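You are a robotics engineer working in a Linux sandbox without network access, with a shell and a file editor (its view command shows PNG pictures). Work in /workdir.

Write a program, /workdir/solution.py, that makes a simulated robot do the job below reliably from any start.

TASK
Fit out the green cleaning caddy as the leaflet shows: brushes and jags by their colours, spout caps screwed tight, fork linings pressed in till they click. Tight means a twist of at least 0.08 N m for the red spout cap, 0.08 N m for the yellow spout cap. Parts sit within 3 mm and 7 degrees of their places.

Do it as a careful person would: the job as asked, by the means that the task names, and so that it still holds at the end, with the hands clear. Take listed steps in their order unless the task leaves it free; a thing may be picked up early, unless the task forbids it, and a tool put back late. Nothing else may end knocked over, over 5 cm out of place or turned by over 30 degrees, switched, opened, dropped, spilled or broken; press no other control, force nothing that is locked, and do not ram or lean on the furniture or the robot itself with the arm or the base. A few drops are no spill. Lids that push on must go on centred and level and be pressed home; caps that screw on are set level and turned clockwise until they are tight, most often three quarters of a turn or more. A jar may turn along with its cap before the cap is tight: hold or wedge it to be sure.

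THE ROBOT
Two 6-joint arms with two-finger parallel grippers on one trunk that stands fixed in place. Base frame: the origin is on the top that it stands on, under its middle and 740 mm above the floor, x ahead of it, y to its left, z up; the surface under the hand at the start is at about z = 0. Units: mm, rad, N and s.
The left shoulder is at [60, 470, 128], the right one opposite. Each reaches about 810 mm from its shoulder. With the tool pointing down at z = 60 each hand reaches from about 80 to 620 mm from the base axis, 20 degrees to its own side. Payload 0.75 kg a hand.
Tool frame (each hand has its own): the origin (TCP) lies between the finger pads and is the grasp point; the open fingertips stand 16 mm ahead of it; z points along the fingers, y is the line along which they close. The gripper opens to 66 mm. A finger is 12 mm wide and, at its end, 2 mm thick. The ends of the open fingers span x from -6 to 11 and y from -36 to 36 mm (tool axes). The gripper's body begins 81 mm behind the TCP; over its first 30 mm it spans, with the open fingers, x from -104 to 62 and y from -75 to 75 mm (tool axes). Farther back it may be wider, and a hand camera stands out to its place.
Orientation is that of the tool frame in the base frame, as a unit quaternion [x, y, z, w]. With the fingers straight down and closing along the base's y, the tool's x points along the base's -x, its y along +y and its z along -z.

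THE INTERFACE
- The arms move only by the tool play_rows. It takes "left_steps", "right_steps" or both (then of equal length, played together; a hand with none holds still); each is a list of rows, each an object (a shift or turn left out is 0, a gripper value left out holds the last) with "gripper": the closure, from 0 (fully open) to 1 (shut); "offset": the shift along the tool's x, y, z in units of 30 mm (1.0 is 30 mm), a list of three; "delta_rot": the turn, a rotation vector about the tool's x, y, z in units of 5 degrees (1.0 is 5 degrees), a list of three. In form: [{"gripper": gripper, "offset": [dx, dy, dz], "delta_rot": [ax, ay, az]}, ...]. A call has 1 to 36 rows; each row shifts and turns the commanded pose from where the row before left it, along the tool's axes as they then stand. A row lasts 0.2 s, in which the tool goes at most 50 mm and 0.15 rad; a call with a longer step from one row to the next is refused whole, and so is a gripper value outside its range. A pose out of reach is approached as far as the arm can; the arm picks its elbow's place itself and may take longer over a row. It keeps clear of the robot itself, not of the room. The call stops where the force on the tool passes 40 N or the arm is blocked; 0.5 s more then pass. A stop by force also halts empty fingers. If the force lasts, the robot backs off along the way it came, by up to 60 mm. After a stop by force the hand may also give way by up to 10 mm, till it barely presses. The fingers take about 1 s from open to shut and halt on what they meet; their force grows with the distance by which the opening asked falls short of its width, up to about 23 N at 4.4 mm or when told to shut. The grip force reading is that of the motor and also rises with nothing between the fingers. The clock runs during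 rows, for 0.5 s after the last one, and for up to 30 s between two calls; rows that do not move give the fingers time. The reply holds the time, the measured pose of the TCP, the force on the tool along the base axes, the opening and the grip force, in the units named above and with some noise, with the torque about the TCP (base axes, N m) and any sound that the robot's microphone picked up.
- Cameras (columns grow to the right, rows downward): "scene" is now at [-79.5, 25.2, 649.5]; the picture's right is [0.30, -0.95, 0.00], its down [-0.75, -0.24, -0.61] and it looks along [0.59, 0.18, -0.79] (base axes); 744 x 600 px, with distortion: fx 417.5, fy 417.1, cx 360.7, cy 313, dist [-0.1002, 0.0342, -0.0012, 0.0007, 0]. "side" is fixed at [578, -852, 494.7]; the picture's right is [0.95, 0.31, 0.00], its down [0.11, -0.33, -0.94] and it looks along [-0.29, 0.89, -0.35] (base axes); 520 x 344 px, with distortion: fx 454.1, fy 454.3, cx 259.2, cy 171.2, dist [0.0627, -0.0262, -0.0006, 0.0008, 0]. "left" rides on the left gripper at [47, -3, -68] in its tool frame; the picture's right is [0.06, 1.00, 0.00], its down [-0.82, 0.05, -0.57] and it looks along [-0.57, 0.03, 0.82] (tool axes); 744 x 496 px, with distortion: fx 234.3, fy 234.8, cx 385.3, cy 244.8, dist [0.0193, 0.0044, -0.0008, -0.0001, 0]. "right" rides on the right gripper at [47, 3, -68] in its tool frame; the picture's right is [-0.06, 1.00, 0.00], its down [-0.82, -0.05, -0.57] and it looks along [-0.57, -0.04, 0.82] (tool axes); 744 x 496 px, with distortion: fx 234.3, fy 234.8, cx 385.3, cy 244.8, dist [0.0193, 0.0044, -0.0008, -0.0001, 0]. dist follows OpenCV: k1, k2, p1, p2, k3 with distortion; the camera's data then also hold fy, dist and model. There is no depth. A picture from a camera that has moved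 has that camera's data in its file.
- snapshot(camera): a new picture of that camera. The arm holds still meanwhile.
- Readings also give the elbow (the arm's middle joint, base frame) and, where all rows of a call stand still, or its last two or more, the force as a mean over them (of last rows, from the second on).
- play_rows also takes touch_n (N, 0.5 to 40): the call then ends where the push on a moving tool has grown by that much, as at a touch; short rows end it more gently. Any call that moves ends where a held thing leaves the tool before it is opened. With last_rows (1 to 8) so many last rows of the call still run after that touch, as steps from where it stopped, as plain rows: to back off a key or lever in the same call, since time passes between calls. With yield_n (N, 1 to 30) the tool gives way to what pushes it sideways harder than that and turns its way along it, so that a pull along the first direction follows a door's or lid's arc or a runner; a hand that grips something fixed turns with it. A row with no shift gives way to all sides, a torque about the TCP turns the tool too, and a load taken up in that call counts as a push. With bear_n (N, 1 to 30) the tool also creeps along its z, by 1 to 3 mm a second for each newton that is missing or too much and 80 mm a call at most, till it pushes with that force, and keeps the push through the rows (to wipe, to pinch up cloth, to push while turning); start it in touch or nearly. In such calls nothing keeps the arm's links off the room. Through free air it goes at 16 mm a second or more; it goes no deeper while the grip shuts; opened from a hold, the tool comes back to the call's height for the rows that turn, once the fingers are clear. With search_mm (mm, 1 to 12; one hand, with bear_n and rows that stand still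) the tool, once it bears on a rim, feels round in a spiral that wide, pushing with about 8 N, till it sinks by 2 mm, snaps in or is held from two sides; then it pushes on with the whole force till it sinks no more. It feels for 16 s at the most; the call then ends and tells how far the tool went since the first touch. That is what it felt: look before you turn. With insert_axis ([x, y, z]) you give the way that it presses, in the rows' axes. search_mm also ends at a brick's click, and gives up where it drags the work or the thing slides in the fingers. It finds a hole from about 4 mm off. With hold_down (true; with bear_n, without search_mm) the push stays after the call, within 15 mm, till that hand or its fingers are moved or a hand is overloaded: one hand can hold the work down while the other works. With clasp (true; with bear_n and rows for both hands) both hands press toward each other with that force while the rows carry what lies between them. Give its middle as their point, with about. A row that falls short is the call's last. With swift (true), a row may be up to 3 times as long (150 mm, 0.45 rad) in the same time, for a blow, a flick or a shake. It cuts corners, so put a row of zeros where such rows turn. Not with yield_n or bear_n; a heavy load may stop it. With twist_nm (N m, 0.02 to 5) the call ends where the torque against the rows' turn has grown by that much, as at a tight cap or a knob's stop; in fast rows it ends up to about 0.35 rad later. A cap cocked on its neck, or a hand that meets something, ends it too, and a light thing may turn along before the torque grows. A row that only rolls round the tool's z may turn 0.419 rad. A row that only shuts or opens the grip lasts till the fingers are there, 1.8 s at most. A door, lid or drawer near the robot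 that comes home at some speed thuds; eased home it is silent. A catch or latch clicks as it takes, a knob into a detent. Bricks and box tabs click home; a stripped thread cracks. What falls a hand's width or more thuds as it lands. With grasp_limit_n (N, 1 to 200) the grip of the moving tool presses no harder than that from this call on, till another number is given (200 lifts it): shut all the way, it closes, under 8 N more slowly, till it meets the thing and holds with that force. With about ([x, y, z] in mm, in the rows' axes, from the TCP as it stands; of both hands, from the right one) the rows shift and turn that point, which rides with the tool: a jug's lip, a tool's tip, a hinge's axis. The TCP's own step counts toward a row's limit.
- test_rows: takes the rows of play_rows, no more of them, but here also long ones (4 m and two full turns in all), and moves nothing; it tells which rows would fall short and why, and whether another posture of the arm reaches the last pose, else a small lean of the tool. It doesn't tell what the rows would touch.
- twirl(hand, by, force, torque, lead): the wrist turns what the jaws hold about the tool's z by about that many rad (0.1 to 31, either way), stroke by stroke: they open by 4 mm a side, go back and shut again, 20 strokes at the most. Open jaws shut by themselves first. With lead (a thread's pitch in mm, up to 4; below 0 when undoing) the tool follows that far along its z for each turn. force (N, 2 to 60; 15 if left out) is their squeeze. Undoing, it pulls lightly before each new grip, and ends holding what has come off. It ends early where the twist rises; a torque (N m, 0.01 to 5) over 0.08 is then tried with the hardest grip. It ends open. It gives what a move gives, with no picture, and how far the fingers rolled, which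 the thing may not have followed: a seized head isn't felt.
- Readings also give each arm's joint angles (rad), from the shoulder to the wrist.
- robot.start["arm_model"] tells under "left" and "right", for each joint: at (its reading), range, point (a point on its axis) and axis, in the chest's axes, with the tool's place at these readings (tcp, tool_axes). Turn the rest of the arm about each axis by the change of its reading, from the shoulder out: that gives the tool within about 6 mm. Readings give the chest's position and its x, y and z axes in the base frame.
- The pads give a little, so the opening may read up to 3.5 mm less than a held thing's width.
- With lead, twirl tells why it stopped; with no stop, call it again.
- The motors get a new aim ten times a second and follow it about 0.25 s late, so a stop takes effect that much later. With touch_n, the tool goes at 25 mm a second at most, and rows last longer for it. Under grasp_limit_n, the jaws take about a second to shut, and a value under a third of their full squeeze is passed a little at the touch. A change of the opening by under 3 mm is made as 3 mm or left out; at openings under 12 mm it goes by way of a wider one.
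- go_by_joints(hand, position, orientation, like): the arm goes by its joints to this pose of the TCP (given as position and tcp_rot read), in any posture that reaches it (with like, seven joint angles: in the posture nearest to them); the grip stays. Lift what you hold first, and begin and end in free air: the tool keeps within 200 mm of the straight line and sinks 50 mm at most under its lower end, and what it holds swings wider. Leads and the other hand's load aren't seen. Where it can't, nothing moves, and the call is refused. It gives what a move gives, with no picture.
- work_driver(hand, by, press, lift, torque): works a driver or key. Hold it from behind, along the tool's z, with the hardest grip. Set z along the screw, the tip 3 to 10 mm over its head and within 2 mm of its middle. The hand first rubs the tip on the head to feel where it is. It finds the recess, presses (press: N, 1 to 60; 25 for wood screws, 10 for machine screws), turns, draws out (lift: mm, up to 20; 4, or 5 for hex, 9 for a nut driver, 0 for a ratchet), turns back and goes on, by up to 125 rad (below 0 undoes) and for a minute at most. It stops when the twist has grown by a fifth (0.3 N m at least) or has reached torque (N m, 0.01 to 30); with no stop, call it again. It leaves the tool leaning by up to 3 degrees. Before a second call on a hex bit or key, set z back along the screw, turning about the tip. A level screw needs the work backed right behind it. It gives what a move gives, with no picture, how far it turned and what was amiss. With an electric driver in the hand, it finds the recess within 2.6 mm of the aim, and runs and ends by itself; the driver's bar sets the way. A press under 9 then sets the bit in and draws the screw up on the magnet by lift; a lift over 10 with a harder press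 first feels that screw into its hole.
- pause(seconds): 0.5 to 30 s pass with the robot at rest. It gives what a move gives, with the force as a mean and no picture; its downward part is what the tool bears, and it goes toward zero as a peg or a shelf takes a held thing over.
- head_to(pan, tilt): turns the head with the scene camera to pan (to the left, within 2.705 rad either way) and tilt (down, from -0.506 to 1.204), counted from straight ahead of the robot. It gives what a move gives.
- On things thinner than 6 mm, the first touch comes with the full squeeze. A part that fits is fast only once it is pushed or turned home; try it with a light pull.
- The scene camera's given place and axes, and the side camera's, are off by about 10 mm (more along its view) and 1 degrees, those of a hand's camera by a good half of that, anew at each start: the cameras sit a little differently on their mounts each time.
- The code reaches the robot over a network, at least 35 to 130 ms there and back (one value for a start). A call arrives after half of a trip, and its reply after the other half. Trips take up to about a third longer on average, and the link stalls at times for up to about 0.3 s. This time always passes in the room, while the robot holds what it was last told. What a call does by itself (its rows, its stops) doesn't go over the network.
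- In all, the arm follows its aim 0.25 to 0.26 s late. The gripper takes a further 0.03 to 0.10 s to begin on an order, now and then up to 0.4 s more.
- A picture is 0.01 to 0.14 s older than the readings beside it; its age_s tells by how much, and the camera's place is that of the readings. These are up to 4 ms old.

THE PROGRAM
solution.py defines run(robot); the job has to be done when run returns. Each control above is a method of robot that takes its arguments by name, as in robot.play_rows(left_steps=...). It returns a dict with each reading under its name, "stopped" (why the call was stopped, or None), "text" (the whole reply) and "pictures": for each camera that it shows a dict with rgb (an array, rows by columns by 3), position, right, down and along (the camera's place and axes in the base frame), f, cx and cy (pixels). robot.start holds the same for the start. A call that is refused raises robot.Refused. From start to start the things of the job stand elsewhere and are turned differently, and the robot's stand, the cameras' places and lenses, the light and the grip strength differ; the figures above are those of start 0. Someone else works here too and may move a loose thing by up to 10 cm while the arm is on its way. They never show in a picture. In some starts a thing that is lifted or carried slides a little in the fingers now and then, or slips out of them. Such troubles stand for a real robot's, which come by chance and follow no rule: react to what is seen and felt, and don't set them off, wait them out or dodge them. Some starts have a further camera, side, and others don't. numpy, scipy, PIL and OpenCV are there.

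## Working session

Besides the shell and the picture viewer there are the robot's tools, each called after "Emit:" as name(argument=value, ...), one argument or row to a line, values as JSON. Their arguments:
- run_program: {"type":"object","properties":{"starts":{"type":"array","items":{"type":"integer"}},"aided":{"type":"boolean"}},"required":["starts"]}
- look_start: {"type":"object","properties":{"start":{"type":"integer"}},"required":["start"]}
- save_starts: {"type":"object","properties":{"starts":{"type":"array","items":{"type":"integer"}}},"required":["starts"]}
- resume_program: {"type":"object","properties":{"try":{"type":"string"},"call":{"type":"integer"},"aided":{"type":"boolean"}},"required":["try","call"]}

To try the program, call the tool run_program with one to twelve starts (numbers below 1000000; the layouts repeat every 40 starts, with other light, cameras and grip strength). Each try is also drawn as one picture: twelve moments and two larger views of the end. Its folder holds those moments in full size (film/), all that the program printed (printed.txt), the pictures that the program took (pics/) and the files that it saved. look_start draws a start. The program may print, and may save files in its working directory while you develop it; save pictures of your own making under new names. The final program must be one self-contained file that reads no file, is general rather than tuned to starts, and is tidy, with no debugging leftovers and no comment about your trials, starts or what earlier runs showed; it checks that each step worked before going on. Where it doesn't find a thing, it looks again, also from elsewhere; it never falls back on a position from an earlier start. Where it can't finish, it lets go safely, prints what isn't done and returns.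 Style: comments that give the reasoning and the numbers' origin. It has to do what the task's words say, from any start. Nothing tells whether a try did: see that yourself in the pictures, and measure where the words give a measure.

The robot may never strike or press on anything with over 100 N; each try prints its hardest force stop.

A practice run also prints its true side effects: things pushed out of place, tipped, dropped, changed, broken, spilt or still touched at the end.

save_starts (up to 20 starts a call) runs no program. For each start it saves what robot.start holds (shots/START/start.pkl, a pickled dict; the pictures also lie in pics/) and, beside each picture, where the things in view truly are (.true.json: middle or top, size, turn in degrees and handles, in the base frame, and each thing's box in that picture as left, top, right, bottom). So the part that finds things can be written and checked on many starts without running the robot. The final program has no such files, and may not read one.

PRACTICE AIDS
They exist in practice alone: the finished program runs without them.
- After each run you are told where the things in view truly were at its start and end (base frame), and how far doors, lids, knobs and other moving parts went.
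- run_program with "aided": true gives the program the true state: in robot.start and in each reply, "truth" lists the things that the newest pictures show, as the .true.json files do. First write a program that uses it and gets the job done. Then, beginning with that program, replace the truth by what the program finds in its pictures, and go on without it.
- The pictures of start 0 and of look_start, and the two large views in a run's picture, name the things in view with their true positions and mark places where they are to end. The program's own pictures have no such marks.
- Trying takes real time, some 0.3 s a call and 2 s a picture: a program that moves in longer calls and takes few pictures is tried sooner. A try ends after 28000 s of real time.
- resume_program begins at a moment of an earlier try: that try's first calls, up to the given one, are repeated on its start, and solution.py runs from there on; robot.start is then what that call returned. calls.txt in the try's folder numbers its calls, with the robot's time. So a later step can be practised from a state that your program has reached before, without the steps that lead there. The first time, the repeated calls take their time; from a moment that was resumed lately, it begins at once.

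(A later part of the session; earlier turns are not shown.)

```bash
cd /workdir; cat src/60_world.py src/80_bench.py; cat dev/hooks.py dev/live.py dev/lg.sh dev/ed.py
```

```text
# ======================================================================================
# What is known of the bench, and finding parts in pictures
# ======================================================================================

class Part:
    def __init__(self, kind):
        self.kind = kind
        self.pose = None  # None while it is lost or in a hand
        self.views = []  # the latest pictures that show it at this pose
        self.lean = LEVEL
        self.place = None  # where it has been fitted
        self.last_seen = np.array([300.0, 0.0, MAT])
        self.shunned = []  # tool poses from which it has been tried in vain

    @property
    def middle(self):
        return apply(self.pose, self.kind.solid.centre)


FOUND, SURE = 0.58, 0.7  # true matches score from 0.65 to 0.95, false ones mostly under 0.5
LEVEL, LOOSE, FREE = 0.012, 0.04, 0.25  # how far a part may lean (rad): on a level, in a socket, over an edge
Match = collections.namedtuple("Match", "score pose lean views")
NO_MATCH = Match(0.0, None, LEVEL, [])


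def best_of(matches):
    return max(matches, key=lambda match: match.score, default=NO_MATCH)


class World:
    def __init__(self, survey, places):
        self.survey, self.places = survey, places
        self.parts = [Part(place.kind) for place in places]
        self.surveyed = False

    @property
    def caddy(self):
        return self.survey.caddy

    def lost(self):
        held = [arm.held for arm in self.survey.arms.values()]
        return [part for part in self.parts if part.pose is None and part not in held]

    def ground(self):
        return [(solid, self.caddy) for solid in (TABLE, MAT_SHAPE)]

    def things(self, without=()):
        """What stands on the ground."""
        parts = [(part.kind.solid, part.pose) for part in self.parts if part.pose is not None and part not in without]
        return [(solid, self.caddy) for solid in [CADDY] + HOLDERS] + parts

    def room(self):
        return [(solid, self.caddy) for solid in LEAFLETS + [OTHER_KIT, WALLS]] + [(solid, np.eye(4)) for solid in ROBOT_PARTS]

    def obstacles(self, without=()):
        return self.ground() + self.things(without) + self.room()

    def hazards(self, without=()):
        """The obstacles and, until the parts have been found, all the space that they might fill."""
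        return self.obstacles(without) + ([] if self.surveyed else [(UNSEEN, self.caddy)])

    def level(self, xy):
        """The height of the ground, a fixture or a fitted part; minus infinity off the table."""
        levels = np.full(len(xy), -np.inf)
        for solid, pose in self.ground() + self.things([part for part in self.parts if not part.place]):
            if np.linalg.norm(xy - apply(pose, solid.centre)[:2], axis=1).min() < solid.radius:
                levels = np.max([levels] + [piece.top(xy, pose) for piece in solid.pieces], axis=0)
        return levels

    def sunk(self, part):
        """How far the part has to rise to be clear of the holder, pocket or edge that it sits in."""
        points = apply(part.pose, part.kind.solid.skin[0][::4])
        return np.clip((self.level(points[:, :2]) - points[:, 2]).max(), 0, 45)

    def prepare(self, view):
        """Takes the light's colour from the bare mat and table, and readies the view for colours."""
        grid = np.mgrid[-300:420:14, -420:420:14].reshape(2, -1).T
        on_mat = MAT_SHAPE.distance(np.c_[grid, np.full(len(grid), MAT)]) < 0.1
        points = apply(self.caddy, np.c_[grid, np.where(on_mat, MAT, 0) + 0.5])
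        shown = view.shows(points, self.obstacles(), 0)
        colours = view.sample(view.project(points[shown])[None])[0] if shown.any() else view.rgb.reshape(-1, 3)
        if shown.any():
            colours = colours / np.where(on_mat[shown, None], 1, (0.97, 0.81, 0.62))  # the table's wood against the mat
        brightness = colours.mean(1, keepdims=True) + 1
        view.balance(np.median(colours / brightness, axis=0) * np.median(brightness))
        return view

    # ---- rating and fitting a pose

    def best_views(self, part, centre, views, count=3):
        """The views that show most of a place, from close by and from different sides."""
        probes = centre + np.vstack([np.zeros(3), np.eye(3), -np.eye(3)[:2]]) * 0.5 * part.kind.solid.radius
        others, chosen = self.obstacles([part]), []
        worth = np.array([view.shows(probes, others, 0).mean() ** 2 / np.linalg.norm(view.eye - centre) for view in views])
        while len(chosen) < count and worth.max(initial=0) > 1 / 1200:
            chosen.append(views[worth.argmax()])
            worth *= [min(1, angle_between(view.eye - centre, chosen[-1].eye - centre) / (35 * DEG)) for view in views]
        return chosen

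    def rate(self, part, views, pose, lean, reaches=(6, 4, 3), limit=150):
        """Fits a pose of the part to some views, and rates it from 0 to 1 by edges and colours."""
        kind, solid = part.kind, part.kind.solid
        others = in_the_way(views, apply(pose, solid.centre), solid.radius + 10, self.obstacles([part]))
        spread = (6, 6, 6 if lean == FREE else 1.5, lean, lean, 0.2)
        fit = fit_freely(views, solid, pose, spread, others, solid.centre, reaches=reaches, limit=limit)
        patches = [Patches(view, solid, fit.pose, others, 2, slip) for view, slip in zip(views, fit.slips)]
        colour = sum(p.support * p.share for p in patches) / max(sum(p.share for p in patches), 0.3)
        keyed = np.concatenate([p.suits[p.colours == COLOURS.index(kind.key)] for p in patches])
        doubt = max(0, 0.4 - keyed.mean()) if len(keyed) else 0.1  # brushes, for one, differ by their collars alone
        doubt += max(0, 0.4 - max(p.share for p in patches))
        return Match((fit.support + colour) / 2 - 0.6 * doubt - 0.1 * lean, fit.pose, lean, views)

    def plausible(self, part, match):
        """The match, marked down if it has the part floating or sunk into something."""
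        points = apply(match.pose, part.kind.solid.skin[0][::3])
        gaps = np.min([solid.distance(apply(inv(pose), points)) for solid, pose in self.obstacles([part])], axis=0)
        loose = np.array([solid.distance(apply(inv(pose), points)) for solid, pose in self.things([part]) + self.room()]).min(0)
        upside_down = match.pose[2, 2] < -0.7  # rare, and from afar a block looks the same both ways
        return match._replace(score=match.score - 0.02 * max(0, abs(gaps.min()) - 5) - 2 * np.mean(loose < -1.5) - 0.03 * upside_down)

    def resting_poses(self, kind, xy):
        """The ways that a part may lie at a place: on the level there, or tipped over an edge nearby."""
        rim = ring(0.8 * kind.solid.radius, 0, sides=12)
        levels = np.maximum(0, self.level(np.r_[[xy], xy + rim[:, :2]]))
        downhill = (levels.mean() - levels[1:]) @ rim
        for orientation in (orientation for rest in kind.rests for orientation in kind.yawed(rest)):
            yield kind.laid(orientation, xy, levels[0]), LEVEL
            if 3 < np.ptp(levels) < 20 and np.linalg.norm(downhill) > 1:
                tipped = turn(np.cross(EZ, unit(downhill)) * min(0.33, np.ptp(levels) / kind.solid.radius)) @ orientation
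                yield kind.laid(tipped, xy, levels.min()), FREE

    def guesses(self, part, views, xy, span):
        """For each way that the part may lie, where round xy it best matches the pictures."""
        solid, level = part.kind.solid, max(0, self.level(np.array([xy]))[0])
        others = in_the_way(views, (*xy, level), 2 * solid.radius, self.things([part]) + self.room())
        mm_per_px = np.linalg.norm(views[0].eye - (*xy, level)) / views[0].f
        blur = max(1.5, 0.05 * solid.radius / mm_per_px)  # half a step of yaw moves an edge about that far
        steps = np.arange(-span, span + 1e-6, blur * mm_per_px)
        offsets = np.array([(x, y, 0) for x in steps for y in steps])
        for pose, lean in self.resting_poses(part.kind, xy):
            middle, scores, shares = apply(pose, solid.centre), 0, 0
            for view in views:
                outline, patches = Outline(view, solid, pose, others, 50), Patches(view, solid, pose, others, 5)
                if patches.share > 0.15 and len(outline.uv) >= 6:
                    moves = (view.project(middle + offsets) - view.project(middle))[:, None]
                    scores += patches.share * (view.on_edges(outline.uv + moves, outline.across, blur).mean(1) +
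                                               view.in_colour(patches.uv + moves, patches.colours) @ patches.weights) / 2
                    shares += patches.share
            if shares:
                yield scores.max() / max(shares, 0.4), shift(*offsets[scores.argmax()]) @ pose, lean, blur

    def locate(self, part, views, xy, span):
        """The best match for the part round xy, however it lies."""
        guesses = sorted(self.guesses(part, views[:2], xy, span), key=lambda guess: -guess[0])[:5]
        if not guesses or guesses[0][0] < 0.35:
            return NO_MATCH
        reaches = np.geomspace(max(6, 2.5 * guesses[0][3]), 3, 4).round().astype(int)
        matches = [self.rate(part, views, pose, lean, reaches, 80) for _, pose, lean, _ in guesses]
        best = best_of(matches)
        starts = [best.pose]
        if 0.45 < best.score < SURE:
            middle = shift(*apply(best.pose, part.kind.solid.centre))
            starts += [middle @ turn(sign * 0.25 * axis) @ inv(middle) @ best.pose for axis in (EX, EY) for sign in (1, -1)]
        matches += [self.rate(part, views, pose, FREE, reaches + 1, 80) for pose in starts]
        return best_of(self.plausible(part, match) for match in matches)

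    # ---- finding parts

    def proposals(self, part, view):
        """Places where the picture shows about as much of the part's key colour as it should, with weights."""
        kind, expected = part.kind, part.kind.key_area
        _, _, stats, centres = cv2.connectedComponentsWithStats(cv2.medianBlur(view.mask(kind.key), 3) & view.valid)
        rays = view.rays(centres[1:])
        falls = np.minimum(rays[:, 2], -0.01)
        areas = stats[1:, cv2.CC_STAT_AREA] * ((view.eye[2] - 25) / falls / view.f) ** 2 * (rays @ view.camera[:3, 2]) ** 3
        fitting = (falls < -0.3) & (areas > 0.12 * expected) & (areas < 4 * expected)
        for height in kind.key_heights if fitting.any() else ():
            levels = np.arange(110, -1, -2)
            points = view.eye + rays[fitting, None] * ((levels + height - view.eye[2]) / falls[fitting, None])[..., None]
            landed = levels <= self.level(points[..., :2].reshape(-1, 2)).reshape(-1, len(levels)) + 1
            points = points[np.arange(len(points)), landed.argmax(1)]
            distances = np.linalg.norm(points - view.eye, axis=1)
            good = landed.any(1) & (distances < 520) & view.shows(points, self.obstacles([part]), 0)
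            weights = 200 / np.maximum(distances, 200) / (1 + np.log(areas[fitting] / expected) ** 2)
            # With a known thing behind it, the colour most likely belongs to that.
            behind = view.on_level(centres[1:][fitting], MAT + 2)
            weights[~in_sight(view.eye, behind, self.things([part]) + self.room(), 2)] *= 0.05
            yield from zip(points[good, :2], weights[good])

    def search(self, part, views):
        """The best match for a part in the holders' free sockets or where its colour shows."""
        kind, best = part.kind, NO_MATCH
        for foot in kind.sockets:
            pose = self.caddy @ shift(*foot)
            chosen = self.best_views(part, apply(pose, kind.solid.centre) + 0.5 * kind.sunk * EZ, views)
            if chosen and not any(other.pose is not None and apart(other.pose, pose)[0] < 15 for other in self.parts):
                best = best_of([best, self.rate(part, chosen, pose, LOOSE, (8, 6, 4, 3))])
        if best.score > FOUND:
            return best
        span = 6 + 0.6 * kind.solid.radius
        found = [(*xy, weight) for view in views for xy, weight in self.proposals(part, view)]
        found = np.array(found).reshape(-1, 3)
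        for _ in range(5):
            if best.score > SURE or not len(found):
                break
            close = np.linalg.norm(found[:, None, :2] - found[:, :2], axis=2) < span
            group = close[(close @ found[:, 2]).argmax()]
            xy, weight, found = np.average(found[group, :2], 0, found[group, 2]), found[group, 2].sum(), found[~group]
            chosen = self.best_views(part, np.r_[xy, max(0, self.level(xy[None])[0]) + 0.5 * kind.solid.radius], views)
            match = self.locate(part, chosen, xy, span) if chosen else NO_MATCH
            note("    try", kind.name, xy, "w%.1f n%d %.2f" % (weight, len(chosen), match.score), show(part, match))  # DEV
            best = best_of([best, match])
        return best

    def detect(self, views, parts):
        """Looks for those of these parts that are lost: the plainest first, since they hide and mimic others."""
        for part in 2 * sorted(parts, key=lambda part: (not part.kind.sockets, -part.kind.key_area)):
            if part.pose is None:
                match = self.search(part, views)
                note("  detect", part.kind.name, "%.2f" % match.score, show(part, match))  # DEV
                if match.score > FOUND:
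                    _, part.pose, part.lean, part.views = match

    # ---- keeping track of parts

    def confirm(self, part, view):
        """Sharpens the part's pose by a new picture, or marks it lost if it isn't there."""
        match = self.rate(part, [view], part.pose, part.lean, (10, 6, 4, 3))
        if match.score < SURE:
            match = best_of([match, self.locate(part, [view], part.middle[:2], 6 + 0.6 * part.kind.solid.radius)])
        note("  confirm", part.kind.name, "%.2f" % match.score, show(part, match))  # DEV
        if match.score < FOUND - 0.08:
            part.last_seen, part.pose, part.views = part.middle, None, []
            return False
        earlier = part.views[:2] if np.linalg.norm(apply(match.pose, part.kind.solid.centre) - part.middle) < 10 else []
        if earlier:
            together = best_of(self.rate(part, [view] + earlier, match.pose, lean, (6, 4, 3), 200) for lean in {match.lean, FREE})
            note("  together", len(together.views), "%.2f" % together.score, show(part, together))  # DEV
            match = together if together.score > min(SURE, match.score - 0.1) else match
        _, part.pose, part.lean, part.views = match
        return True

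    def review(self, view, without=()):
        """Looks afresh for any loose part close by whose colours are gone from its place."""
        for part in self.parts:
            if part.pose is not None and not part.place and part not in without and np.linalg.norm(part.middle - view.eye) < 280:
                patches = Patches(view, part.kind.solid, part.pose, self.obstacles([part]), 2)
                keyed = patches.suits[patches.colours == COLOURS.index(part.kind.key)]
                if patches.share > 0.7 and len(keyed) > 3 and keyed.mean() < 0.3 and not self.confirm(part, view):
                    self.detect([view], [part])

    def refit_grip(self, view):
        """Finds how the held part sits in the fingers: as it was taken or, if that fits worse, slid or swung."""
        arm = view.arm
        solid, tool, pad = arm.held.kind.solid, arm.tool, shift(*arm.pinch.pad)

        def attempt(start, spread):
            fit = Fit([view], solid, lambda x: tool @ pad @ step(x) @ step(start) @ inv(pad) @ arm.grip, spread,
                      self.things(), reaches=(12, 8, 5, 3) if spread[0] > 1 else (6, 4, 3), limit=200, noise=1.0)
            return Match((fit.support + Patches(view, solid, fit.pose, self.things()).support) / 2, fit.pose, FREE, [view])

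        # The pads fix the part's y and its turns about x and z.
        match = attempt(np.zeros(6), (0.8, 0.3, 0.8, 0.012, 0.025, 0.015))
        down = -tool[2, :3] * (1, 0, 1)
        starts = [np.zeros(6)] if match.score > 0.75 else [np.r_[slide * down, 0, swung, 0] for slide in (0, 6, 12) for swung in (0, -0.25, 0.25)]
        slid = best_of(attempt(start, (3, 0.5, 5, 0.03, 0.15, 0.04)) for start in starts)
        note("  grip %.2f %.2f" % (match.score, slid.score), *(grip_text(arm, inv(tool) @ m.pose) for m in (match, slid)))  # DEV
        arm.grip = inv(tool) @ (slid if slid.score > max(match.score + 0.04, 0.5) else match).pose
        view.blockers.append((solid, inv(arm.mount) @ arm.grip))

    def refit_seated(self, part, view):
        """Sharpens the pose of a fitted part, which has no more than its play to move in."""
        others = in_the_way([view], part.middle, part.kind.solid.radius, self.obstacles([part]))
        fit = fit_freely([view], part.kind.solid, part.pose, (0.7, 0.7, 0.5, 0.008, 0.008, 0.015), others, reaches=(5, 4, 3), noise=1.0)
        note("  host %.2f %d" % (fit.support, fit.count), fit.x[:3], np.degrees(fit.x[3:6]))  # DEV
        if fit.support > 0.5:
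            part.pose = fit.pose
# ======================================================================================
# Moving the hands about and looking over the bench
# ======================================================================================

def raised(pose, height):
    return shift(0, 0, height) @ pose


def backed_off(tool):
    return tool @ shift(0, 0, -STANDOFF)


class Bench:
    # Spots (caddy frame) whose pictures together cover the mat and the table round it.
    SPOTS = [(60, -330), (230, -320), (-140, -300), (-150, -80), (130, -80), (130, 80), (-150, 150), (0, 310), (150, 350), (0, 0)]

    def __init__(self, robot):
        self.robot = robot
        self.arms = {hand: Arm(robot, hand) for hand in HANDS}
        self.world = None

    def go(self, arm, target):
        """Takes a hand to a pose by a clear way, with the other one out of it."""
        for other in self.arms.values():
            if other is not arm:
                self.rest(other)
        self.travel(arm, target)

    def rest(self, arm):
        home = shift(300, 0.9 * SHOULDER[arm.hand][1] - 20, 270) @ DOWN
        if apart(arm.tool, home)[0] > 90:
            self.travel(arm, home)

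    def travel(self, arm, target):
        if arm.adrift:
            arm.anchor()
        body = gripper(round(arm.width))
        if arm.held:
            body = Solid(body.pieces + arm.held.kind.solid.moved(arm.grip).pieces)
        reply = arm.travel(route(self.world, arm, target, body))
        self.check_hold(arm)
        if reply["stopped"]:
            raise Setback("the arm was stopped on its way")

    def check_hold(self, arm):
        """The fingers run together when a part leaves them."""
        if arm.held and arm.width < max(0.5 * arm.pinch.width, arm.pinch.width - 12):
            part, arm.held = arm.held, None
            part.last_seen = np.r_[arm.tool[:2, 3], MAT]
            raise Setback(f"the {part.kind.name} slipped out of the fingers")

    def look(self, arm, about=()):
        """A picture, and all that it tells about the arm, what it holds and the parts other than these."""
        view = self.world.prepare(arm.look())
        if self.world.surveyed:
            carried = [(arm.held.kind.solid, arm.tool @ arm.grip)] if arm.held else []
            self.world.survey.trim(view, [thing for thing in self.world.things() if thing[0] is not CADDY] + carried)
            if arm.held:
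                self.world.refit_grip(view)
            self.world.review(view, about)
        return view

    def look_at(self, target, distance, eyes=(), hands=HANDS, about=()):
        """A picture of a spot, by whichever hand has the best view unlike those from these eyes."""
        choices = [(cost + 3 * sum(angle_between(eye - target, used - target) < 30 * DEG for used in eyes), arm, tool)
                   for arm in map(self.arms.get, hands) for cost, tool, eye in viewpoints(self.world, arm, target, distance, about)]
        if not choices:
            return None
        _, arm, tool = min(choices, key=lambda choice: choice[0])
        self.go(arm, tool)
        if not arm.held and arm.width < FULL_OPENING - 3:
            arm.open_to(FULL_OPENING)
        return self.look(arm, about)

    def survey(self):
        """Finds the caddy, calibrates both arms on it and finds the parts."""
        caddy = find_caddy(self.robot.start["pictures"]["scene"])
        for pan in (0.3, 0.8, -0.2, -0.7, 0.3):
            if caddy is None:
                self.robot.head_to(pan=pan, tilt=0.95)
                caddy = find_caddy(self.robot.snapshot(camera="scene")["pictures"]["scene"])
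        if caddy is None:
            raise Setback("the caddy is nowhere to be seen")
        world = self.world = World(Survey(self.arms, caddy), list(leaflet()))
        views = [view for arm in self.arms.values() for view in self.calibrate(arm)]
        for view in self.sweep(170, []):
            world.survey.sight(view)
            views.append(view)
        for view in views:
            view.camera = view.arm.camera(view.q)
            world.prepare(view)
        note("survey", len(world.survey.sightings), pose_text(truth_caddy() @ inv(world.caddy)))  # DEV
        world.detect(views, world.parts)
        eyes = [view.eye for view in views]
        for view in self.sweep(120, eyes) if world.lost() else ():
            views = views[-15:] + [view]
            world.detect([view], world.lost())
            if not world.lost():
                break
        world.detect(views, world.lost())
        world.surveyed = True

    def calibrate(self, arm):
        """Views the caddy from postures that differ as much as they can, until six views have told."""
        survey, views, used = self.world.survey, [], []
        corners = apply(self.world.caddy, CADDY.corners[::3])
        tools = np.array([tool for y in (-330, -220, -110, 0, 110) for distance in (130, 200)
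                          for cost, tool, _ in viewpoints(self.world, arm, apply(self.world.caddy, (0, y, DECK)), distance) if cost < 6])
        seen = np.einsum("nij,kj->nki", inv(tools @ arm.mount), np.c_[corners, np.ones(len(corners))])
        in_picture = ((np.abs(seen[..., 0]) < 1.4 * seen[..., 2]) & (np.abs(seen[..., 1] + 0.3 * seen[..., 2]) < 0.65 * seen[..., 2])).mean(1)
        costs = 6 * (1 - in_picture) + np.linalg.norm(seen[..., :3], axis=2).mean(1) / 80 + posture_cost(arm, tools)
        q = arm.inverse(tools)
        for _ in range(10):
            novelty = np.min([np.linalg.norm((q - other) * (1, 1, 1, 1.5, 1.5, 0.6), axis=1) for other in used], axis=0) if used else 0
            k = np.argmin(costs + 0.2 * np.abs(q - arm.joints).max(1) - 2 * np.minimum(novelty, 1.3) + (0 if used else 8 * tools[:, 2, 2]))
            self.go(arm, tools[k])
            views.append(arm.look())
            if not arm.mounted:
                arm.calibrate_mount(views[-1])
            used.append(q[k])
            survey.sight(views[-1])
            if survey.count(arm) == 6:
                return views
        raise Setback(f"the {arm.hand} hand's camera can't make out the caddy")

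    def sweep(self, distance, eyes, spots=None):
        """Pictures of the whole bench, one by one, taken from other sides than these eyes."""
        for spot in spots or self.SPOTS:
            view = self.look_at(apply(self.world.caddy, (*spot, 30)), distance, eyes)
            if view:
                eyes.append(view.eye)
                yield view

    def find(self, part):
        """Looks for a lost part: round where it was last, then further and further off."""
        last, eyes, views = apply(inv(self.world.caddy), part.last_seen)[:2], [], []
        spots = [last, last] + sorted(self.SPOTS, key=lambda spot: np.linalg.norm(last - spot))
        for view in itertools.chain(self.sweep(170, eyes, spots), self.sweep(110, eyes, spots)):
            views = views[-3:] + [view]
            self.world.detect(views, self.world.lost())
            if part.pose is not None:
                return
        raise Setback(f"the {part.kind.name} can't be found")
"""Logging hooks for the DEV lines."""
import time as _time, json as _json, glob as _glob, os as _os, re as _re
ROBOT=[None]; TRUE0=[]; SURVEY=[None]
def note(*a):
    if ROBOT[0] is not None: ROBOT[0].note('%5.0f'%_time.process_time(),*a)
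def pose_text(T): return '(%.1f,%.1f,%.1f t%.1f a%d y%.1f)'%(*T[:3,3],np.degrees(np.arccos(min(1,abs(T[2,2])))),np.degrees(np.arctan2(T[1,2],T[0,2])),np.degrees(np.arctan2(-T[0,1],T[1,1])))
_NAMES={'three colour tip block':'tip block','patch tin':'patch tin','brass rod guide':'brass guide','wooden rod handle':'rod handle','caddy fork':'fork','orange fork lining':'fork lining','square solvent bottle':'solvent bottle','square oil bottle':'oil bottle','red spout cap':'red cap','yellow spout cap':'yellow cap'}
for _c in('red','yellow','blue'): _NAMES[_c+' bore brush']=_c+' brush';_NAMES[_c+' patch jag']=_c+' jag'
def load_truth(s):
    TRUE0[:]=[t for f in _glob.glob(f'/workdir/shots/{s%40}/pics/*.true.json') for t in _json.load(open(f))['things']]
def truth_caddy():
    return shift(310,190+min(t['centre'][1] for t in TRUE0 if t['name']=='caddy fork')-425,0)
_init=Survey.__init__
def _spy(self,*a):
    _init(self,*a);SURVEY[0]=self
Survey.__init__=_spy
def to_true(T): return truth_caddy()@inv(SURVEY[0].caddy)@T
def show(part,m):
    if m.pose is None: return 'none'
    T=to_true(m.pose);c=apply(T,part.kind.solid.centre);T[:3,3]=c;s=pose_text(T)+' lean'*int(m.lean>.1)+' DOWN'*int(m.pose[2,2]<-.7)
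    L=[t for t in list(getattr(ROBOT[0],'truth',None) or [])+TRUE0 if _NAMES.get(t['name'])==part.kind.name]
    if L:
        t=min(L,key=lambda t:np.linalg.norm(c-t['centre']));d=c-t['centre']
        s+=(' err %.1f,%.1f,%.1f t%d'%(*d,t['tilt'])) if np.linalg.norm(d)<30 else ' FAR'
    return s
def grip_text(arm,grip):
    pad=shift(*arm.pinch.pad);v=unstep(inv(pad)@grip@inv(arm.grip)@pad)
    return '[%.1f %.1f %.1f | %.1f %.1f %.1f]'%(*v[:3],*np.degrees(v[3:]))
def vtext(v): return '[%.1f %.1f %.1f | %.1f %.1f %.1f]'%(*v[:3],*np.degrees(v[3:]))
def chosen_places(places):
    try: only=_json.load(open('/workdir/dev/only.json')).get(str(START[0]))
    except Exception: only=None
    return [p for p in places if not only or any(o in p.name for o in only)]
START=[0]
from core import *
import core,rec,os,re,traceback
exec(open('/workdir/dev/hooks.py').read(),core.__dict__)
def go(robot,start):
    core.ROBOT[0]=robot;core.load_truth(start);core.START[0]=start
    try: core.run(robot)
    except Exception as e:
        robot.note('CRASH',traceback.format_exc());print('CRASH',repr(e)[:100])
def live(robot):
    go(rec.Rec(robot),int(re.search(r'start(\d+)',os.getcwd()).group(1)))
VIEWS={}
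def replay(run,upto=10**9,quiet=False):
    r=rec.Replay(run,upto);r.quiet=quiet;core.ROBOT[0]=r;core.START[0]=int(re.search(r"start(\d+)",run).group(1));core.load_truth(core.START[0]);job=core.Job(r)
    VIEWS.clear();look=core.Arm.look
    def spy(self):
        v=look(self);VIEWS[r.n]=v;return v
    core.Arm.look=spy
    try: job.run()
    except r.End: pass
    except core.Setback as e: print('Setback',e)
    finally: core.Arm.look=look
    return job
#!/bin/sh
# usage: lg.sh 'pattern' run...
p="$1"; shift
for r in "$@"; do echo "## $r"; grep -E "^ *[0-9]+ +[0-9.]+ .*($p)" /workdir/runs/$r/log.txt | sed -E 's/^ *([0-9]+) +[0-9.]+ +([0-9]+ )? */\1 /' | cut -c1-${W:-130}; done
import glob
def sub(f,a,b):
    f=glob.glob('/workdir/src/%s*.py'%f)[0];s=open(f).read();assert s.count(a)==1,(f,s.count(a),a);open(f,'w').write(s.replace(a,b))
def between(f,a,z,b):
    """replace from a up to (not including) z"""
    f=glob.glob('/workdir/src/%s*.py'%f)[0];s=open(f).read();assert s.count(a)==1,(f,s.count(a),a);i=s.index(a);j=s.index(z,i+1) if z else len(s);open(f,'w').write(s[:i]+b+s[j:])
```

```bash
cd /workdir; W=230 dev/lg.sh '=====|twirl|seated|inspect|SETBACK|released|shut|search' 014_start60
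```

```text
## 014_start60
74 ===== solvent bottle
85 shut 42.9 of 44.0 [0.0 -0.3 0.7 | -0.2 0.1 -0.2]
103 seated [1.2 0.1 -0.8 | 0.3 0.1 0.5] [-0.1  0.   1.2]
105 released [0.5 0.8 0.3 | -0.2 0.1 0.0]
108 inspect 0.82 [-0.0 1.1 -1.7 | 0.4 1.1 0.1] (348.8,250.8,59.3 t1.2 a-20 y0.1) err 0.8,-0.2,-1.7 t0
108 ===== oil bottle
120 shut 32.9 of 34.0 [-1.2 -1.4 -1.1 | -0.1 -0.0 -0.1]
134 search [2.6 -3.0 -0.7 | 0.3 0.6 -0.5] None
136 seated [1.6 -1.5 1.0 | -0.8 0.0 -1.1] [-1.6  1.7  0.8]
138 released [0.9 -0.7 0.2 | -0.2 -0.0 -0.0]
141 inspect 0.94 [0.4 0.3 -1.1 | -2.0 0.0 0.1] (280.4,189.7,56.8 t2.0 a90 y90.1) err -1.6,4.7,-1.2 t0
141 ===== red cap
162 shut 25.9 of 26.7 [2.3 -0.3 -2.0 | -0.1 -6.8 0.1]
173 released [0.4 -0.5 -1.4 | 0.0 0.2 0.0]
196 shut 25.9 of 26.7 [-2.2 1.4 0.4 | -0.2 1.0 0.2]
207 released [0.1 0.3 0.1 | -0.0 0.3 -0.1]
224 shut 25.9 of 26.7 [1.2 0.1 0.0 | 0.2 -0.4 -0.1]
235 seated [-0.3 0.4 10.0 | 1.1 -0.1 -0.0] [ 0.9 -1.1 -0.4]
246 search [-0.4 -0.0 2.4 | -0.8 -0.9 0.0] None
248 seated [-0.8 0.0 2.8 | -0.2 -0.4 0.0] [-0.7 -0.2 -1.9]
249 twirl [3.2 -1.4 -3.2 | -0.7 -1.6 0.0] ['t: 385.4', 'fingers rolled: 12.008', 'strokes: 5'] [-0.09, -0.06, 0.06] 61.0
250 STOP twirl the twist at the wrist rose to the torque asked for
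250 twirl [3.4 -0.3 -2.0 | 0.1 -0.1 -0.0] ['t: 410.7', 'fingers rolled: 1.85', 'strokes: 3', 'stopped: the twist at the wrist rose to the torque asked for'] [0.04, 0.05, 0.0] 41.1
252 released [0.1 0.5 -0.3 | -0.1 0.1 -0.0]
255 inspect 0.85 [-1.6 -0.7 0.7 | -0.5 -1.3 -4.3] (346.8,250.1,113.1 t0.6 a147 y-50.9)
255 ===== yellow cap
274 shut 25.9 of 26.7 [-0.2 1.1 0.5 | -0.4 -0.6 -0.0]
285 released [0.4 -0.8 0.5 | 0.2 0.1 -0.1]
301 shut 25.9 of 26.7 [-0.1 0.1 -0.5 | 0.2 0.5 -0.4]
312 released [-0.1 0.1 -0.1 | 0.0 0.0 -0.1]
330 shut 25.2 of 26.7 [0.4 -0.1 0.4 | 0.2 -0.7 0.0]
342 seated [-0.3 1.6 10.8 | 0.8 0.6 -0.0] [-0.4  0.5 -0.8]
351 search [3.3 -2.4 10.3 | 0.1 0.6 -0.0] None
353 seated [1.2 -1.3 10.8 | -0.3 0.2 -0.0] [ 1.3 -1.3  1.6]
361 search [0.8 -1.4 2.2 | -1.4 -0.7 0.0] None
363 seated [0.2 -0.6 3.1 | 0.3 -0.5 0.0] [0.6 1.  3.1]
364 twirl [1.2 -4.0 -0.8 | -3.6 -3.2 0.1] ['t: 601.6', 'fingers rolled: 12.008', 'strokes: 5'] [0.07, 0.0, 0.01] 40.0
365 STOP twirl the twist at the wrist rose to the torque asked for
365 twirl [3.3 -3.5 -0.7 | -2.7 -3.3 0.1] ['t: 616.0', 'fingers rolled: 0.698', 'strokes: 2', 'stopped: the twist at the wrist rose to the torque asked for'] [0.0, -0.02, -0.05] 40.3
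367 released [-0.1 -0.3 -0.0 | 0.0 -0.0 -0.0]
370 inspect 0.90 [-0.8 -1.4 -0.6 | 1.2 -0.1 -5.2] (279.8,187.8,106.0 t0.3 a76 y-44.0)
```

```bash
cd /workdir; ls runs/014_start60 | head -20; ls runs/014_start60/film; cat runs/014_start60/printed.txt | head -30; tail -5 runs/014_start60/calls.txt
```

```text
calls.txt
film
film.png
log.txt
pics
printed.txt
rec.pkl
solution.py
00_0s.png
01_27s.png
02_53s.png
03_76s.png
04_111s.png
05_143s.png
06_171s.png
07_224s.png
08_280s.png
09_385s.png
10_481s.png
11_622s.png
Not done: []
368 617.5 s test_rows
369 619.5 s play_rows
370 619.5 s snapshot
371 619.6 s test_rows
372 621.8 s play_rows
```

```bash
cd /workdir; W=170 dev/lg.sh '=====|pick|SETBACK|shut|CRASH|carry|at part|shifted' 014_start45 014_start55
```

```text
## 014_start45
74 ===== solvent bottle
74 pick left 1.1 (442.3,-19.5,76.0 t28.9 a-53 y-52.9) (0, 0, 54.599999999999994) 66.0 False
77 pick left 0.1 (442.0,-22.1,75.0 t28.2 a-54 y-53.9) (0, 0, 54.599999999999994) 66.0 False
82 at part [0.6 -0.2 1.1 | 0.0 0.2 0.1]
83 shifted [0.0 0.4 -3.2 | -0.4 -0.4 -0.5]
86 shut 42.8 of 44.0 [-0.1 -0.3 1.2 | 0.1 0.1 -0.7]
88 carry True (347.6,148.5,18.0 t0.0 a0 y0.1) (345.2,148.5,84.0 t29.9 a0 y0.1)
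111 SETBACK the solvent bottle does not sit in its place
111 pick left 0.4 (348.4,147.8,83.5 t8.8 a6 y0.6) (0, 0, 54.599999999999994) 66.0 False
115 pick left -0.6 (350.4,148.0,80.9 t3.0 a7 y0.1) (0, 0, 54.599999999999994) 66.0 False
120 at part [0.3 0.2 -0.2 | 0.0 -0.2 0.4]
121 shifted [-0.0 0.1 0.1 | -0.1 0.3 -0.3]
122 shut 43.0 of 44.0 [0.2 -0.5 0.1 | -0.3 -0.3 -0.7]
124 carry True (347.6,148.5,18.0 t0.0 a0 y0.1) (350.4,148.5,82.8 t0.3 a0 y0.1)
145 ===== oil bottle
145 pick left 1.3 (262.7,-75.5,70.1 t29.4 a-136 y-136.0) (0, 0, 49.724999999999994) 56.0 False
148 pick left 0.3 (262.1,-75.8,72.5 t29.6 a-136 y-135.9) (0, 0, 49.724999999999994) 56.0 False
153 at part [-0.8 -1.1 -0.8 | -0.3 0.2 -0.0]
154 shifted [0.1 0.3 -0.2 | 0.5 0.1 0.4]
155 shut 33.0 of 34.0 [1.7 -3.4 -2.9 | -0.4 -0.1 0.6]
157 carry True (279.7,86.3,18.0 t0.0 a0 y-179.9) (280.6,86.3,75.0 t30.1 a-179 y-179.9)
179 ===== red cap
179 pick right 22.7 (341.4,-75.4,32.6 t45.2 a169 y-10.9) (0, 0, 10) 62.7 True
185 pick right 29.5 (336.6,-67.9,33.2 t47.1 a170 y170.1) (0, 0, 9) 62.7 True
188 pick right 22.2 (341.2,-70.1,32.6 t44.5 a169 y-10.8) (0, 0, 10) 62.7 True
191 pick right 29.6 (336.5,-67.9,33.2 t46.8 a170 y170.3) (0, 0, 9) 62.7 True
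194 pick right 28.8 (334.0,-67.5,32.1 t47.3 a172 y171.8) (0, 0, 9) 62.7 True
198 at part [0.5 2.0 1.4 | 0.0 -0.3 0.1]
199 shifted [1.3 1.3 -4.3 | 1.6 1.4 0.5]
202 shut 30.8 of 26.7 [0.4 -5.2 0.1 | -28.5 -1.6 -0.4]
203 SETBACK the fingers did not close on the red cap as they should
206 pick right 23.8 (340.9,-70.3,32.0 t45.7 a170 y-9.7) (0, 0, 10) 62.7 True
209 pick right 31.8 (337.5,-73.9,32.4 t47.9 a171 y171.3) (0, 0, 9) 62.7 True
212 pick right 30.3 (338.3,-74.3,34.1 t46.5 a172 y171.5) (0, 0, 9) 62.7 True
217 at part [-0.4 -0.7 0.3 | -0.0 0.2 -0.4]
218 shifted [0.4 1.3 -0.6 | 1.8 1.8 0.3]
221 shut 30.8 of 26.7 [1.2 -5.1 1.3 | -28.6 -2.3 -0.0]
222 SETBACK the fingers did not close on the red cap as they should
225 pick right 22.3 (341.9,-76.6,32.1 t44.4 a170 y-10.0) (0, 0, 10) 62.7 True
228 pick right 20.3 (341.8,-75.3,29.6 t42.9 a171 y-9.2) (0, 0, 9) 62.7 True
233 at part [-1.6 -0.7 2.1 | 0.1 0.1 0.2]
234 shifted [-0.0 -1.0 -0.6 | -0.1 -0.5 -0.3]
237 shut 30.4 of 26.7 [-2.3 5.3 2.4 | 29.9 0.9 0.4]
238 SETBACK the fingers did not close on the red cap as they should
241 ===== yellow cap
241 pick left 19.0 (391.3,-117.4,32.0 t44.4 a-21 y158.3) (0, 0, 10) 62.7 True
247 pick right 25.4 (391.6,-118.2,31.3 t46.3 a-52 y-52.3) (0, 0, 10) 48.7 False
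253 pick right 24.8 (395.0,-120.2,32.4 t47.4 a-52 y-52.2) (0, 0, 9) 48.7 False
258 at part [-1.5 1.3 0.1 | 0.1 -0.0 0.0]
259 shifted [-0.3 -0.1 -2.4 | -0.3 3.8 -0.3]
262 shut 25.2 of 26.7 [1.0 0.3 -1.2 | -0.3 -3.9 -0.0]
264 carry False (90.0,-20.0,0.0 t0.0 a0 y-60.0) (94.6,-28.0,13.3 t41.1 a120 y-60.0)
276 SETBACK the yellow cap can't be gripped where it lies
276 SETBACK the yellow cap can't be gripped where it lies
276 SETBACK the yellow cap can't be gripped where it lies
## 014_start55
74 ===== solvent bottle
74 pick left 1.0 (373.6,-40.3,77.8 t14.3 a-32 y-34.1) (0, 0, 54.599999999999994) 66.0 False
77 pick left -0.1 (373.7,-40.5,74.8 t14.6 a-33 y-34.2) (0, 0, 54.599999999999994) 66.0 False
82 at part [-1.7 -2.1 -0.0 | 0.1 0.1 0.1]
83 shifted [-0.2 -0.1 -1.5 | -0.6 0.9 -0.3]
86 shut 42.8 of 44.0 [1.3 -0.4 1.3 | -0.5 -0.9 -0.4]
88 carry True (343.9,147.0,18.0 t0.0 a0 y-0.6) (344.4,147.0,84.3 t15.9 a0 y-0.6)
109 ===== oil bottle
109 pick left 4.8 (191.4,-155.3,70.2 t30.3 a-121 y-122.3) (0, 0, 49.724999999999994) 66.0 True
113 pick left 3.9 (192.5,-155.4,71.4 t29.3 a-121 y-121.7) (0, 0, 49.724999999999994) 66.0 True
118 at part [0.2 0.2 1.3 | -0.1 0.1 -0.1]
119 shifted [0.2 0.1 -0.2 | -0.0 -0.0 -0.1]
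122 shut 44.7 of 34.0 [-1.4 0.9 -0.7 | -0.2 0.2 29.9]
123 SETBACK the fingers did not close on the oil bottle as they should
126 pick right 5.0 (198.3,-153.6,51.9 t29.4 a-151 y28.4) (0, 0, 33.15) 56.0 False
132 pick right 4.0 (198.5,-154.6,52.7 t29.6 a-151 y28.8) (0, 0, 33.15) 56.0 False
137 at part [-0.3 -0.7 -1.2 | 0.1 -0.1 -0.1]
138 shifted [0.6 0.4 -1.6 | -0.0 0.2 0.0]
141 shut 32.8 of 34.0 [-0.2 0.2 1.0 | -0.1 -0.1 -0.2]
143 carry False (130.0,0.0,0.0 t0.0 a0 y-60.0) (133.7,-6.4,41.3 t29.9 a119 y-60.0)
158 pick left 1.3 (130.2,3.3,58.7 t29.5 a-149 y-150.0) (0, 0, 49.724999999999994) 56.0 False
164 pick left 0.3 (130.2,2.4,59.3 t29.4 a-148 y-149.5) (0, 0, 49.724999999999994) 56.0 False
169 at part [-0.0 -0.1 0.1 | -0.1 0.2 -0.1]
170 shifted [-0.3 0.1 -0.3 | 0.2 0.3 0.1]
172 shut 32.8 of 34.0 [-0.0 1.0 -0.1 | 0.1 -0.3 0.1]
174 carry True (275.2,85.7,18.0 t0.0 a0 y179.4) (278.0,85.7,77.7 t30.3 a179 y179.4)
196 ===== red cap
196 SETBACK the red cap can't be gripped where it lies
196 SETBACK the red cap can't be gripped where it lies
196 SETBACK the red cap can't be gripped where it lies
196 ===== yellow cap
196 SETBACK the yellow cap can't be gripped where it lies
196 SETBACK the yellow cap can't be gripped where it lies
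196 SETBACK the yellow cap can't be gripped where it lies
```

```bash
cd /workdir; cat dev/t2.py; cat dev/core.py; cat dev/rec.py; cat dev/dump.py; cat dev/vw.py
```

```text
"""planner on the true layouts"""
from cal5 import *
import time,sys,types
NAMES={'three colour tip block':BLOCK,'patch tin':TIN,'brass rod guide':GUIDE,'wooden rod handle':HANDLE,'caddy fork':FORK,'orange fork lining':LINING,'square solvent bottle':SOLVENT,'square oil bottle':OIL,'red spout cap':RED_CAP}
for c in JAGS: NAMES[c+' bore brush']=BRUSHES[c];NAMES[c+' patch jag']=JAGS[c]
def caddy_of(s): return shift(310,190+min(t['centre'][1] for t in truth(s) if t['name']=='caddy fork')-425,0)
def world_of(s):
    C=caddy_of(s);W=World(types.SimpleNamespace(caddy=C),list(leaflet()))
    for t in truth(s):
        k=NAMES[t['name']];p=next(p for p in W.parts if p.kind is k and p.pose is None)
        R=rot_z(t['yaw']*DEG)@(rot_z(np.pi/2) if k in(BLOCK,FORK,LINING) else np.eye(4))
        if t['tilt']>45: R=R@(FLAT if k is LINING else ON_SIDE)
        p.pose=shift(*(t['centre']-apply(R,k.solid.centre)))@R
    for k,xy in((RED_CAP,(60,-240)),(YELLOW_CAP,(10,-290)),(LINING,(170,400))):
        for p in W.parts:
            if p.kind is k and p.pose is None: p.pose=C@k.laid(rot_z(s)@(FLAT if k is LINING else ON_SIDE),xy,12)
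    return W
def desc(T): return '(%d,%d,%d t%d)'%(*T[:3,3],np.degrees(angle_between(T[:3,2],-EZ)))
if __name__=='__main__':
  for s in map(int,sys.argv[1:]):
    W=world_of(s);A={h:types.SimpleNamespace(hand=h,joints=inverse(h,shift(330,SHOULDER[h][1],280)@DOWN)) for h in HANDS};done={};t0=time.time();tr=0
    for pl in W.places:
        part=next(p for p in W.parts if p.kind is pl.kind and p.place is None);goal=(done[pl.host].pose if pl.host else W.caddy)@pl.pose;t=time.time();o=[]
        try:
            plan=Plan(W,A,part,pl,goal)
            for n in range(5):
                pk=plan.pick()
                if pk is None:
                    h=plan.hindrance()
                    if h is None: raise Setback('no grasp')
                    p2=Plan(W,A,h);pk=p2.pick();h.pose=p2.destination(pk.arm,pk.grasp)[0];o.append('moved '+h.kind.name);continue
                tot,arm,g,tool,op,tw=pk;t1=time.time()
                r=route(W,arm,tool@shift(0,0,-STANDOFF),gripper(op));tr+=time.time()-t1
                dest,fin=plan.destination(arm,g);t1=time.time()
                arm.joints=inverse(arm.hand,shift(0,0,part.kind.sunk+18)@tool)
                body=Solid(gripper(g.pinch.width).pieces+part.kind.solid.moved(inv(g.tool)).pieces)
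                r2=route(W,arm,shift(0,0,pl.depth+12 if fin else 20)@dest@g.tool,body,[part]);tr+=time.time()-t1
                o.append('%s%s>%s c%.1f z%d r%d%d'%(arm.hand[0],desc(tool),desc(dest@g.tool),tot,g.pinch.point[2],len(r),len(r2))+' tw'*int(tw))
                part.pose=dest;arm.joints=inverse(arm.hand,dest@g.tool@shift(0,0,-STANDOFF))
                if arm.hand=='right': arm.joints=inverse('right',shift(330,-470,280)@DOWN)
                if fin: break
        except Setback as e: o.append('FAIL '+str(e));A['left'].joints=inverse('left',shift(330,470,280)@DOWN)
        part.pose=goal;part.place=pl;done[pl.name]=part
        if len(sys.argv)<3 or 'FAIL' in o[-1] or len(o)>2: print(s,pl.name,' | '.join(o),'%.1fs'%(time.time()-t))
    if len(sys.argv)<3: print(time.time()-t0,tr)
"""Loads the source modules into one namespace."""
import os
os.environ.setdefault('OPENBLAS_NUM_THREADS','1')
import glob as _g
for _f in sorted(_g.glob('/workdir/src/*.py')):
    exec(compile(open(_f).read(),_f,'exec'))
np.set_printoptions(precision=2,suppress=True,linewidth=170)
"""Recording wrapper round the robot, and a replay of such a record."""
import pickle,time,os,json,glob,numpy as np,cv2
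class Rec:
    def __init__(s,robot):
        s._r=robot;s.Refused=robot.Refused;s.start=robot.start;s.n=0;s.f=open('rec.pkl','wb');s.log=open('log.txt','w');s.t=robot.start.get('t',0);s.truth=robot.start.get('truth')
        s._put(('start',{},robot.start))
    def _put(s,x):
        n,a,r=x
        if isinstance(r,dict):
            r=dict(r);r['pictures']={c:{**p,'rgb':cv2.imencode('.png',np.ascontiguousarray(p['rgb']),[cv2.IMWRITE_PNG_COMPRESSION,1])[1]} for c,p in r.get('pictures',{}).items()}
        pickle.dump((n,a,r),s.f);s.f.flush()
    def note(s,*a): print('%4d %6.1f'%(s.n,s.t),*a,file=s.log,flush=True)
    def __getattr__(s,name):
        def f(**a):
            s.n+=1
            try: r=getattr(s._r,name)(**a)
            except s.Refused as e:
                s._put((name,a,str(e)));s.note('REFUSED',name,e);raise
            s._put((name,a,r));s.t=r.get('t',s.t);s.truth=r.get('truth',s.truth)
            if r.get('stopped'): s.note('STOP',name,r['stopped'])
            return r
        return f
def records(run):
    f=open(run if '/' in run else f'/workdir/runs/{run}/rec.pkl','rb')
    while True:
        try: n,a,r=pickle.load(f)
        except EOFError: return
        yield n,a,r
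def decode(r):
    if isinstance(r,dict):
        for p in r['pictures'].values(): p['rgb']=cv2.imdecode(p['rgb'],1)
    return r
class Replay:
    class Refused(Exception): pass
    class End(BaseException): pass
    def __init__(s,run,upto=10**9):
        s.g=records(run);s.start=decode(next(s.g)[2]);s.n=0;s.t=0;s.truth=s.start.get('truth');s.upto=upto;s.quiet=False
    def note(s,*a):
        if not s.quiet: print('%4d %6.1f'%(s.n,s.t),*a)
    def __getattr__(s,name):
        def f(**a):
            s.n+=1
            x=next(s.g,None)
            if x is None or s.n>s.upto: raise s.End()
            if x[0]!=name: print('diverged at',s.n,name,x[0]);raise s.End()
            if isinstance(x[2],str): raise s.Refused(x[2])
            r=decode(x[2]);s.t=r.get('t',s.t);s.truth=r.get('truth',s.truth)
            if r.get('stopped'): s.note('STOP',name,r['stopped'])
            return r
        return f
"""replays a run and stores each later view with what was known then"""
import live,core,pickle,sys,cv2,numpy as np
def dump(run):
    out=[];look=core.Bench.look
    def spy(self,arm,about=()):
        v=look(self,arm,about)
        if self.world.surveyed:
            out.append(dict(k=self.robot.n,hand=arm.hand,png=cv2.imencode('.png',v.rgb)[1],f=v.f,centre=v.centre,camera=v.camera,q=v.q,tool=arm.tool,width=arm.width,mount=arm.mount,trim=arm.trim,
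              held=arm.held and arm.held.kind.name,grip=arm.grip,about=[p.kind.name for p in about],parts=[(p.kind.name,p.pose,p.place and p.place.name) for p in self.world.parts],caddy=self.world.caddy,truth=self.robot.truth))
        return v
    core.Bench.look=spy
    try: live.replay(run,quiet=True)
    finally: core.Bench.look=look
    pickle.dump(out,open(f'/workdir/dev/cache/{run}.views','wb'));print(run,len(out))
for r in sys.argv[1:]: dump(r)
from viz import *
import types
KINDS={p.kind.name:p.kind for p in leaflet()}
def views(run,test=lambda d:True):
    A={h:types.SimpleNamespace(hand=h) for h in HANDS}
    for d in pickle.load(open(f'/workdir/dev/cache/{run}.views','rb')):
        if not test(d): continue
        v=View.__new__(View);v.rgb=cv2.imdecode(d['png'],1);v.size=v.rgb.shape[1::-1];v.valid=np.zeros(v.rgb.shape[:2],bool);v.valid[8:-8,8:-8]=1
        v.__dict__.update({k:x for k,x in d.items() if k!='png'});v.arm=A[d['hand']];v.blockers=[(fingers(round(v.width)),inv(v.mount))];v.run=run
        yield v
def pose_in(v,name):
    if v.held==name: return v.tool@v.grip
    L=[P for n,P,_ in v.parts if n==name and P is not None]
    return min(L,key=lambda P:np.linalg.norm(P[:3,3]-v.tool[:3,3])) if L else None
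def others(v,name=None):
    P0=pose_in(v,name) if name else None
    return [(KINDS[n].solid,P) for n,P,_ in v.parts if P is not None and P is not P0]+([(KINDS[v.held].solid,v.tool@v.grip)] if v.held and v.held!=name else [])
```

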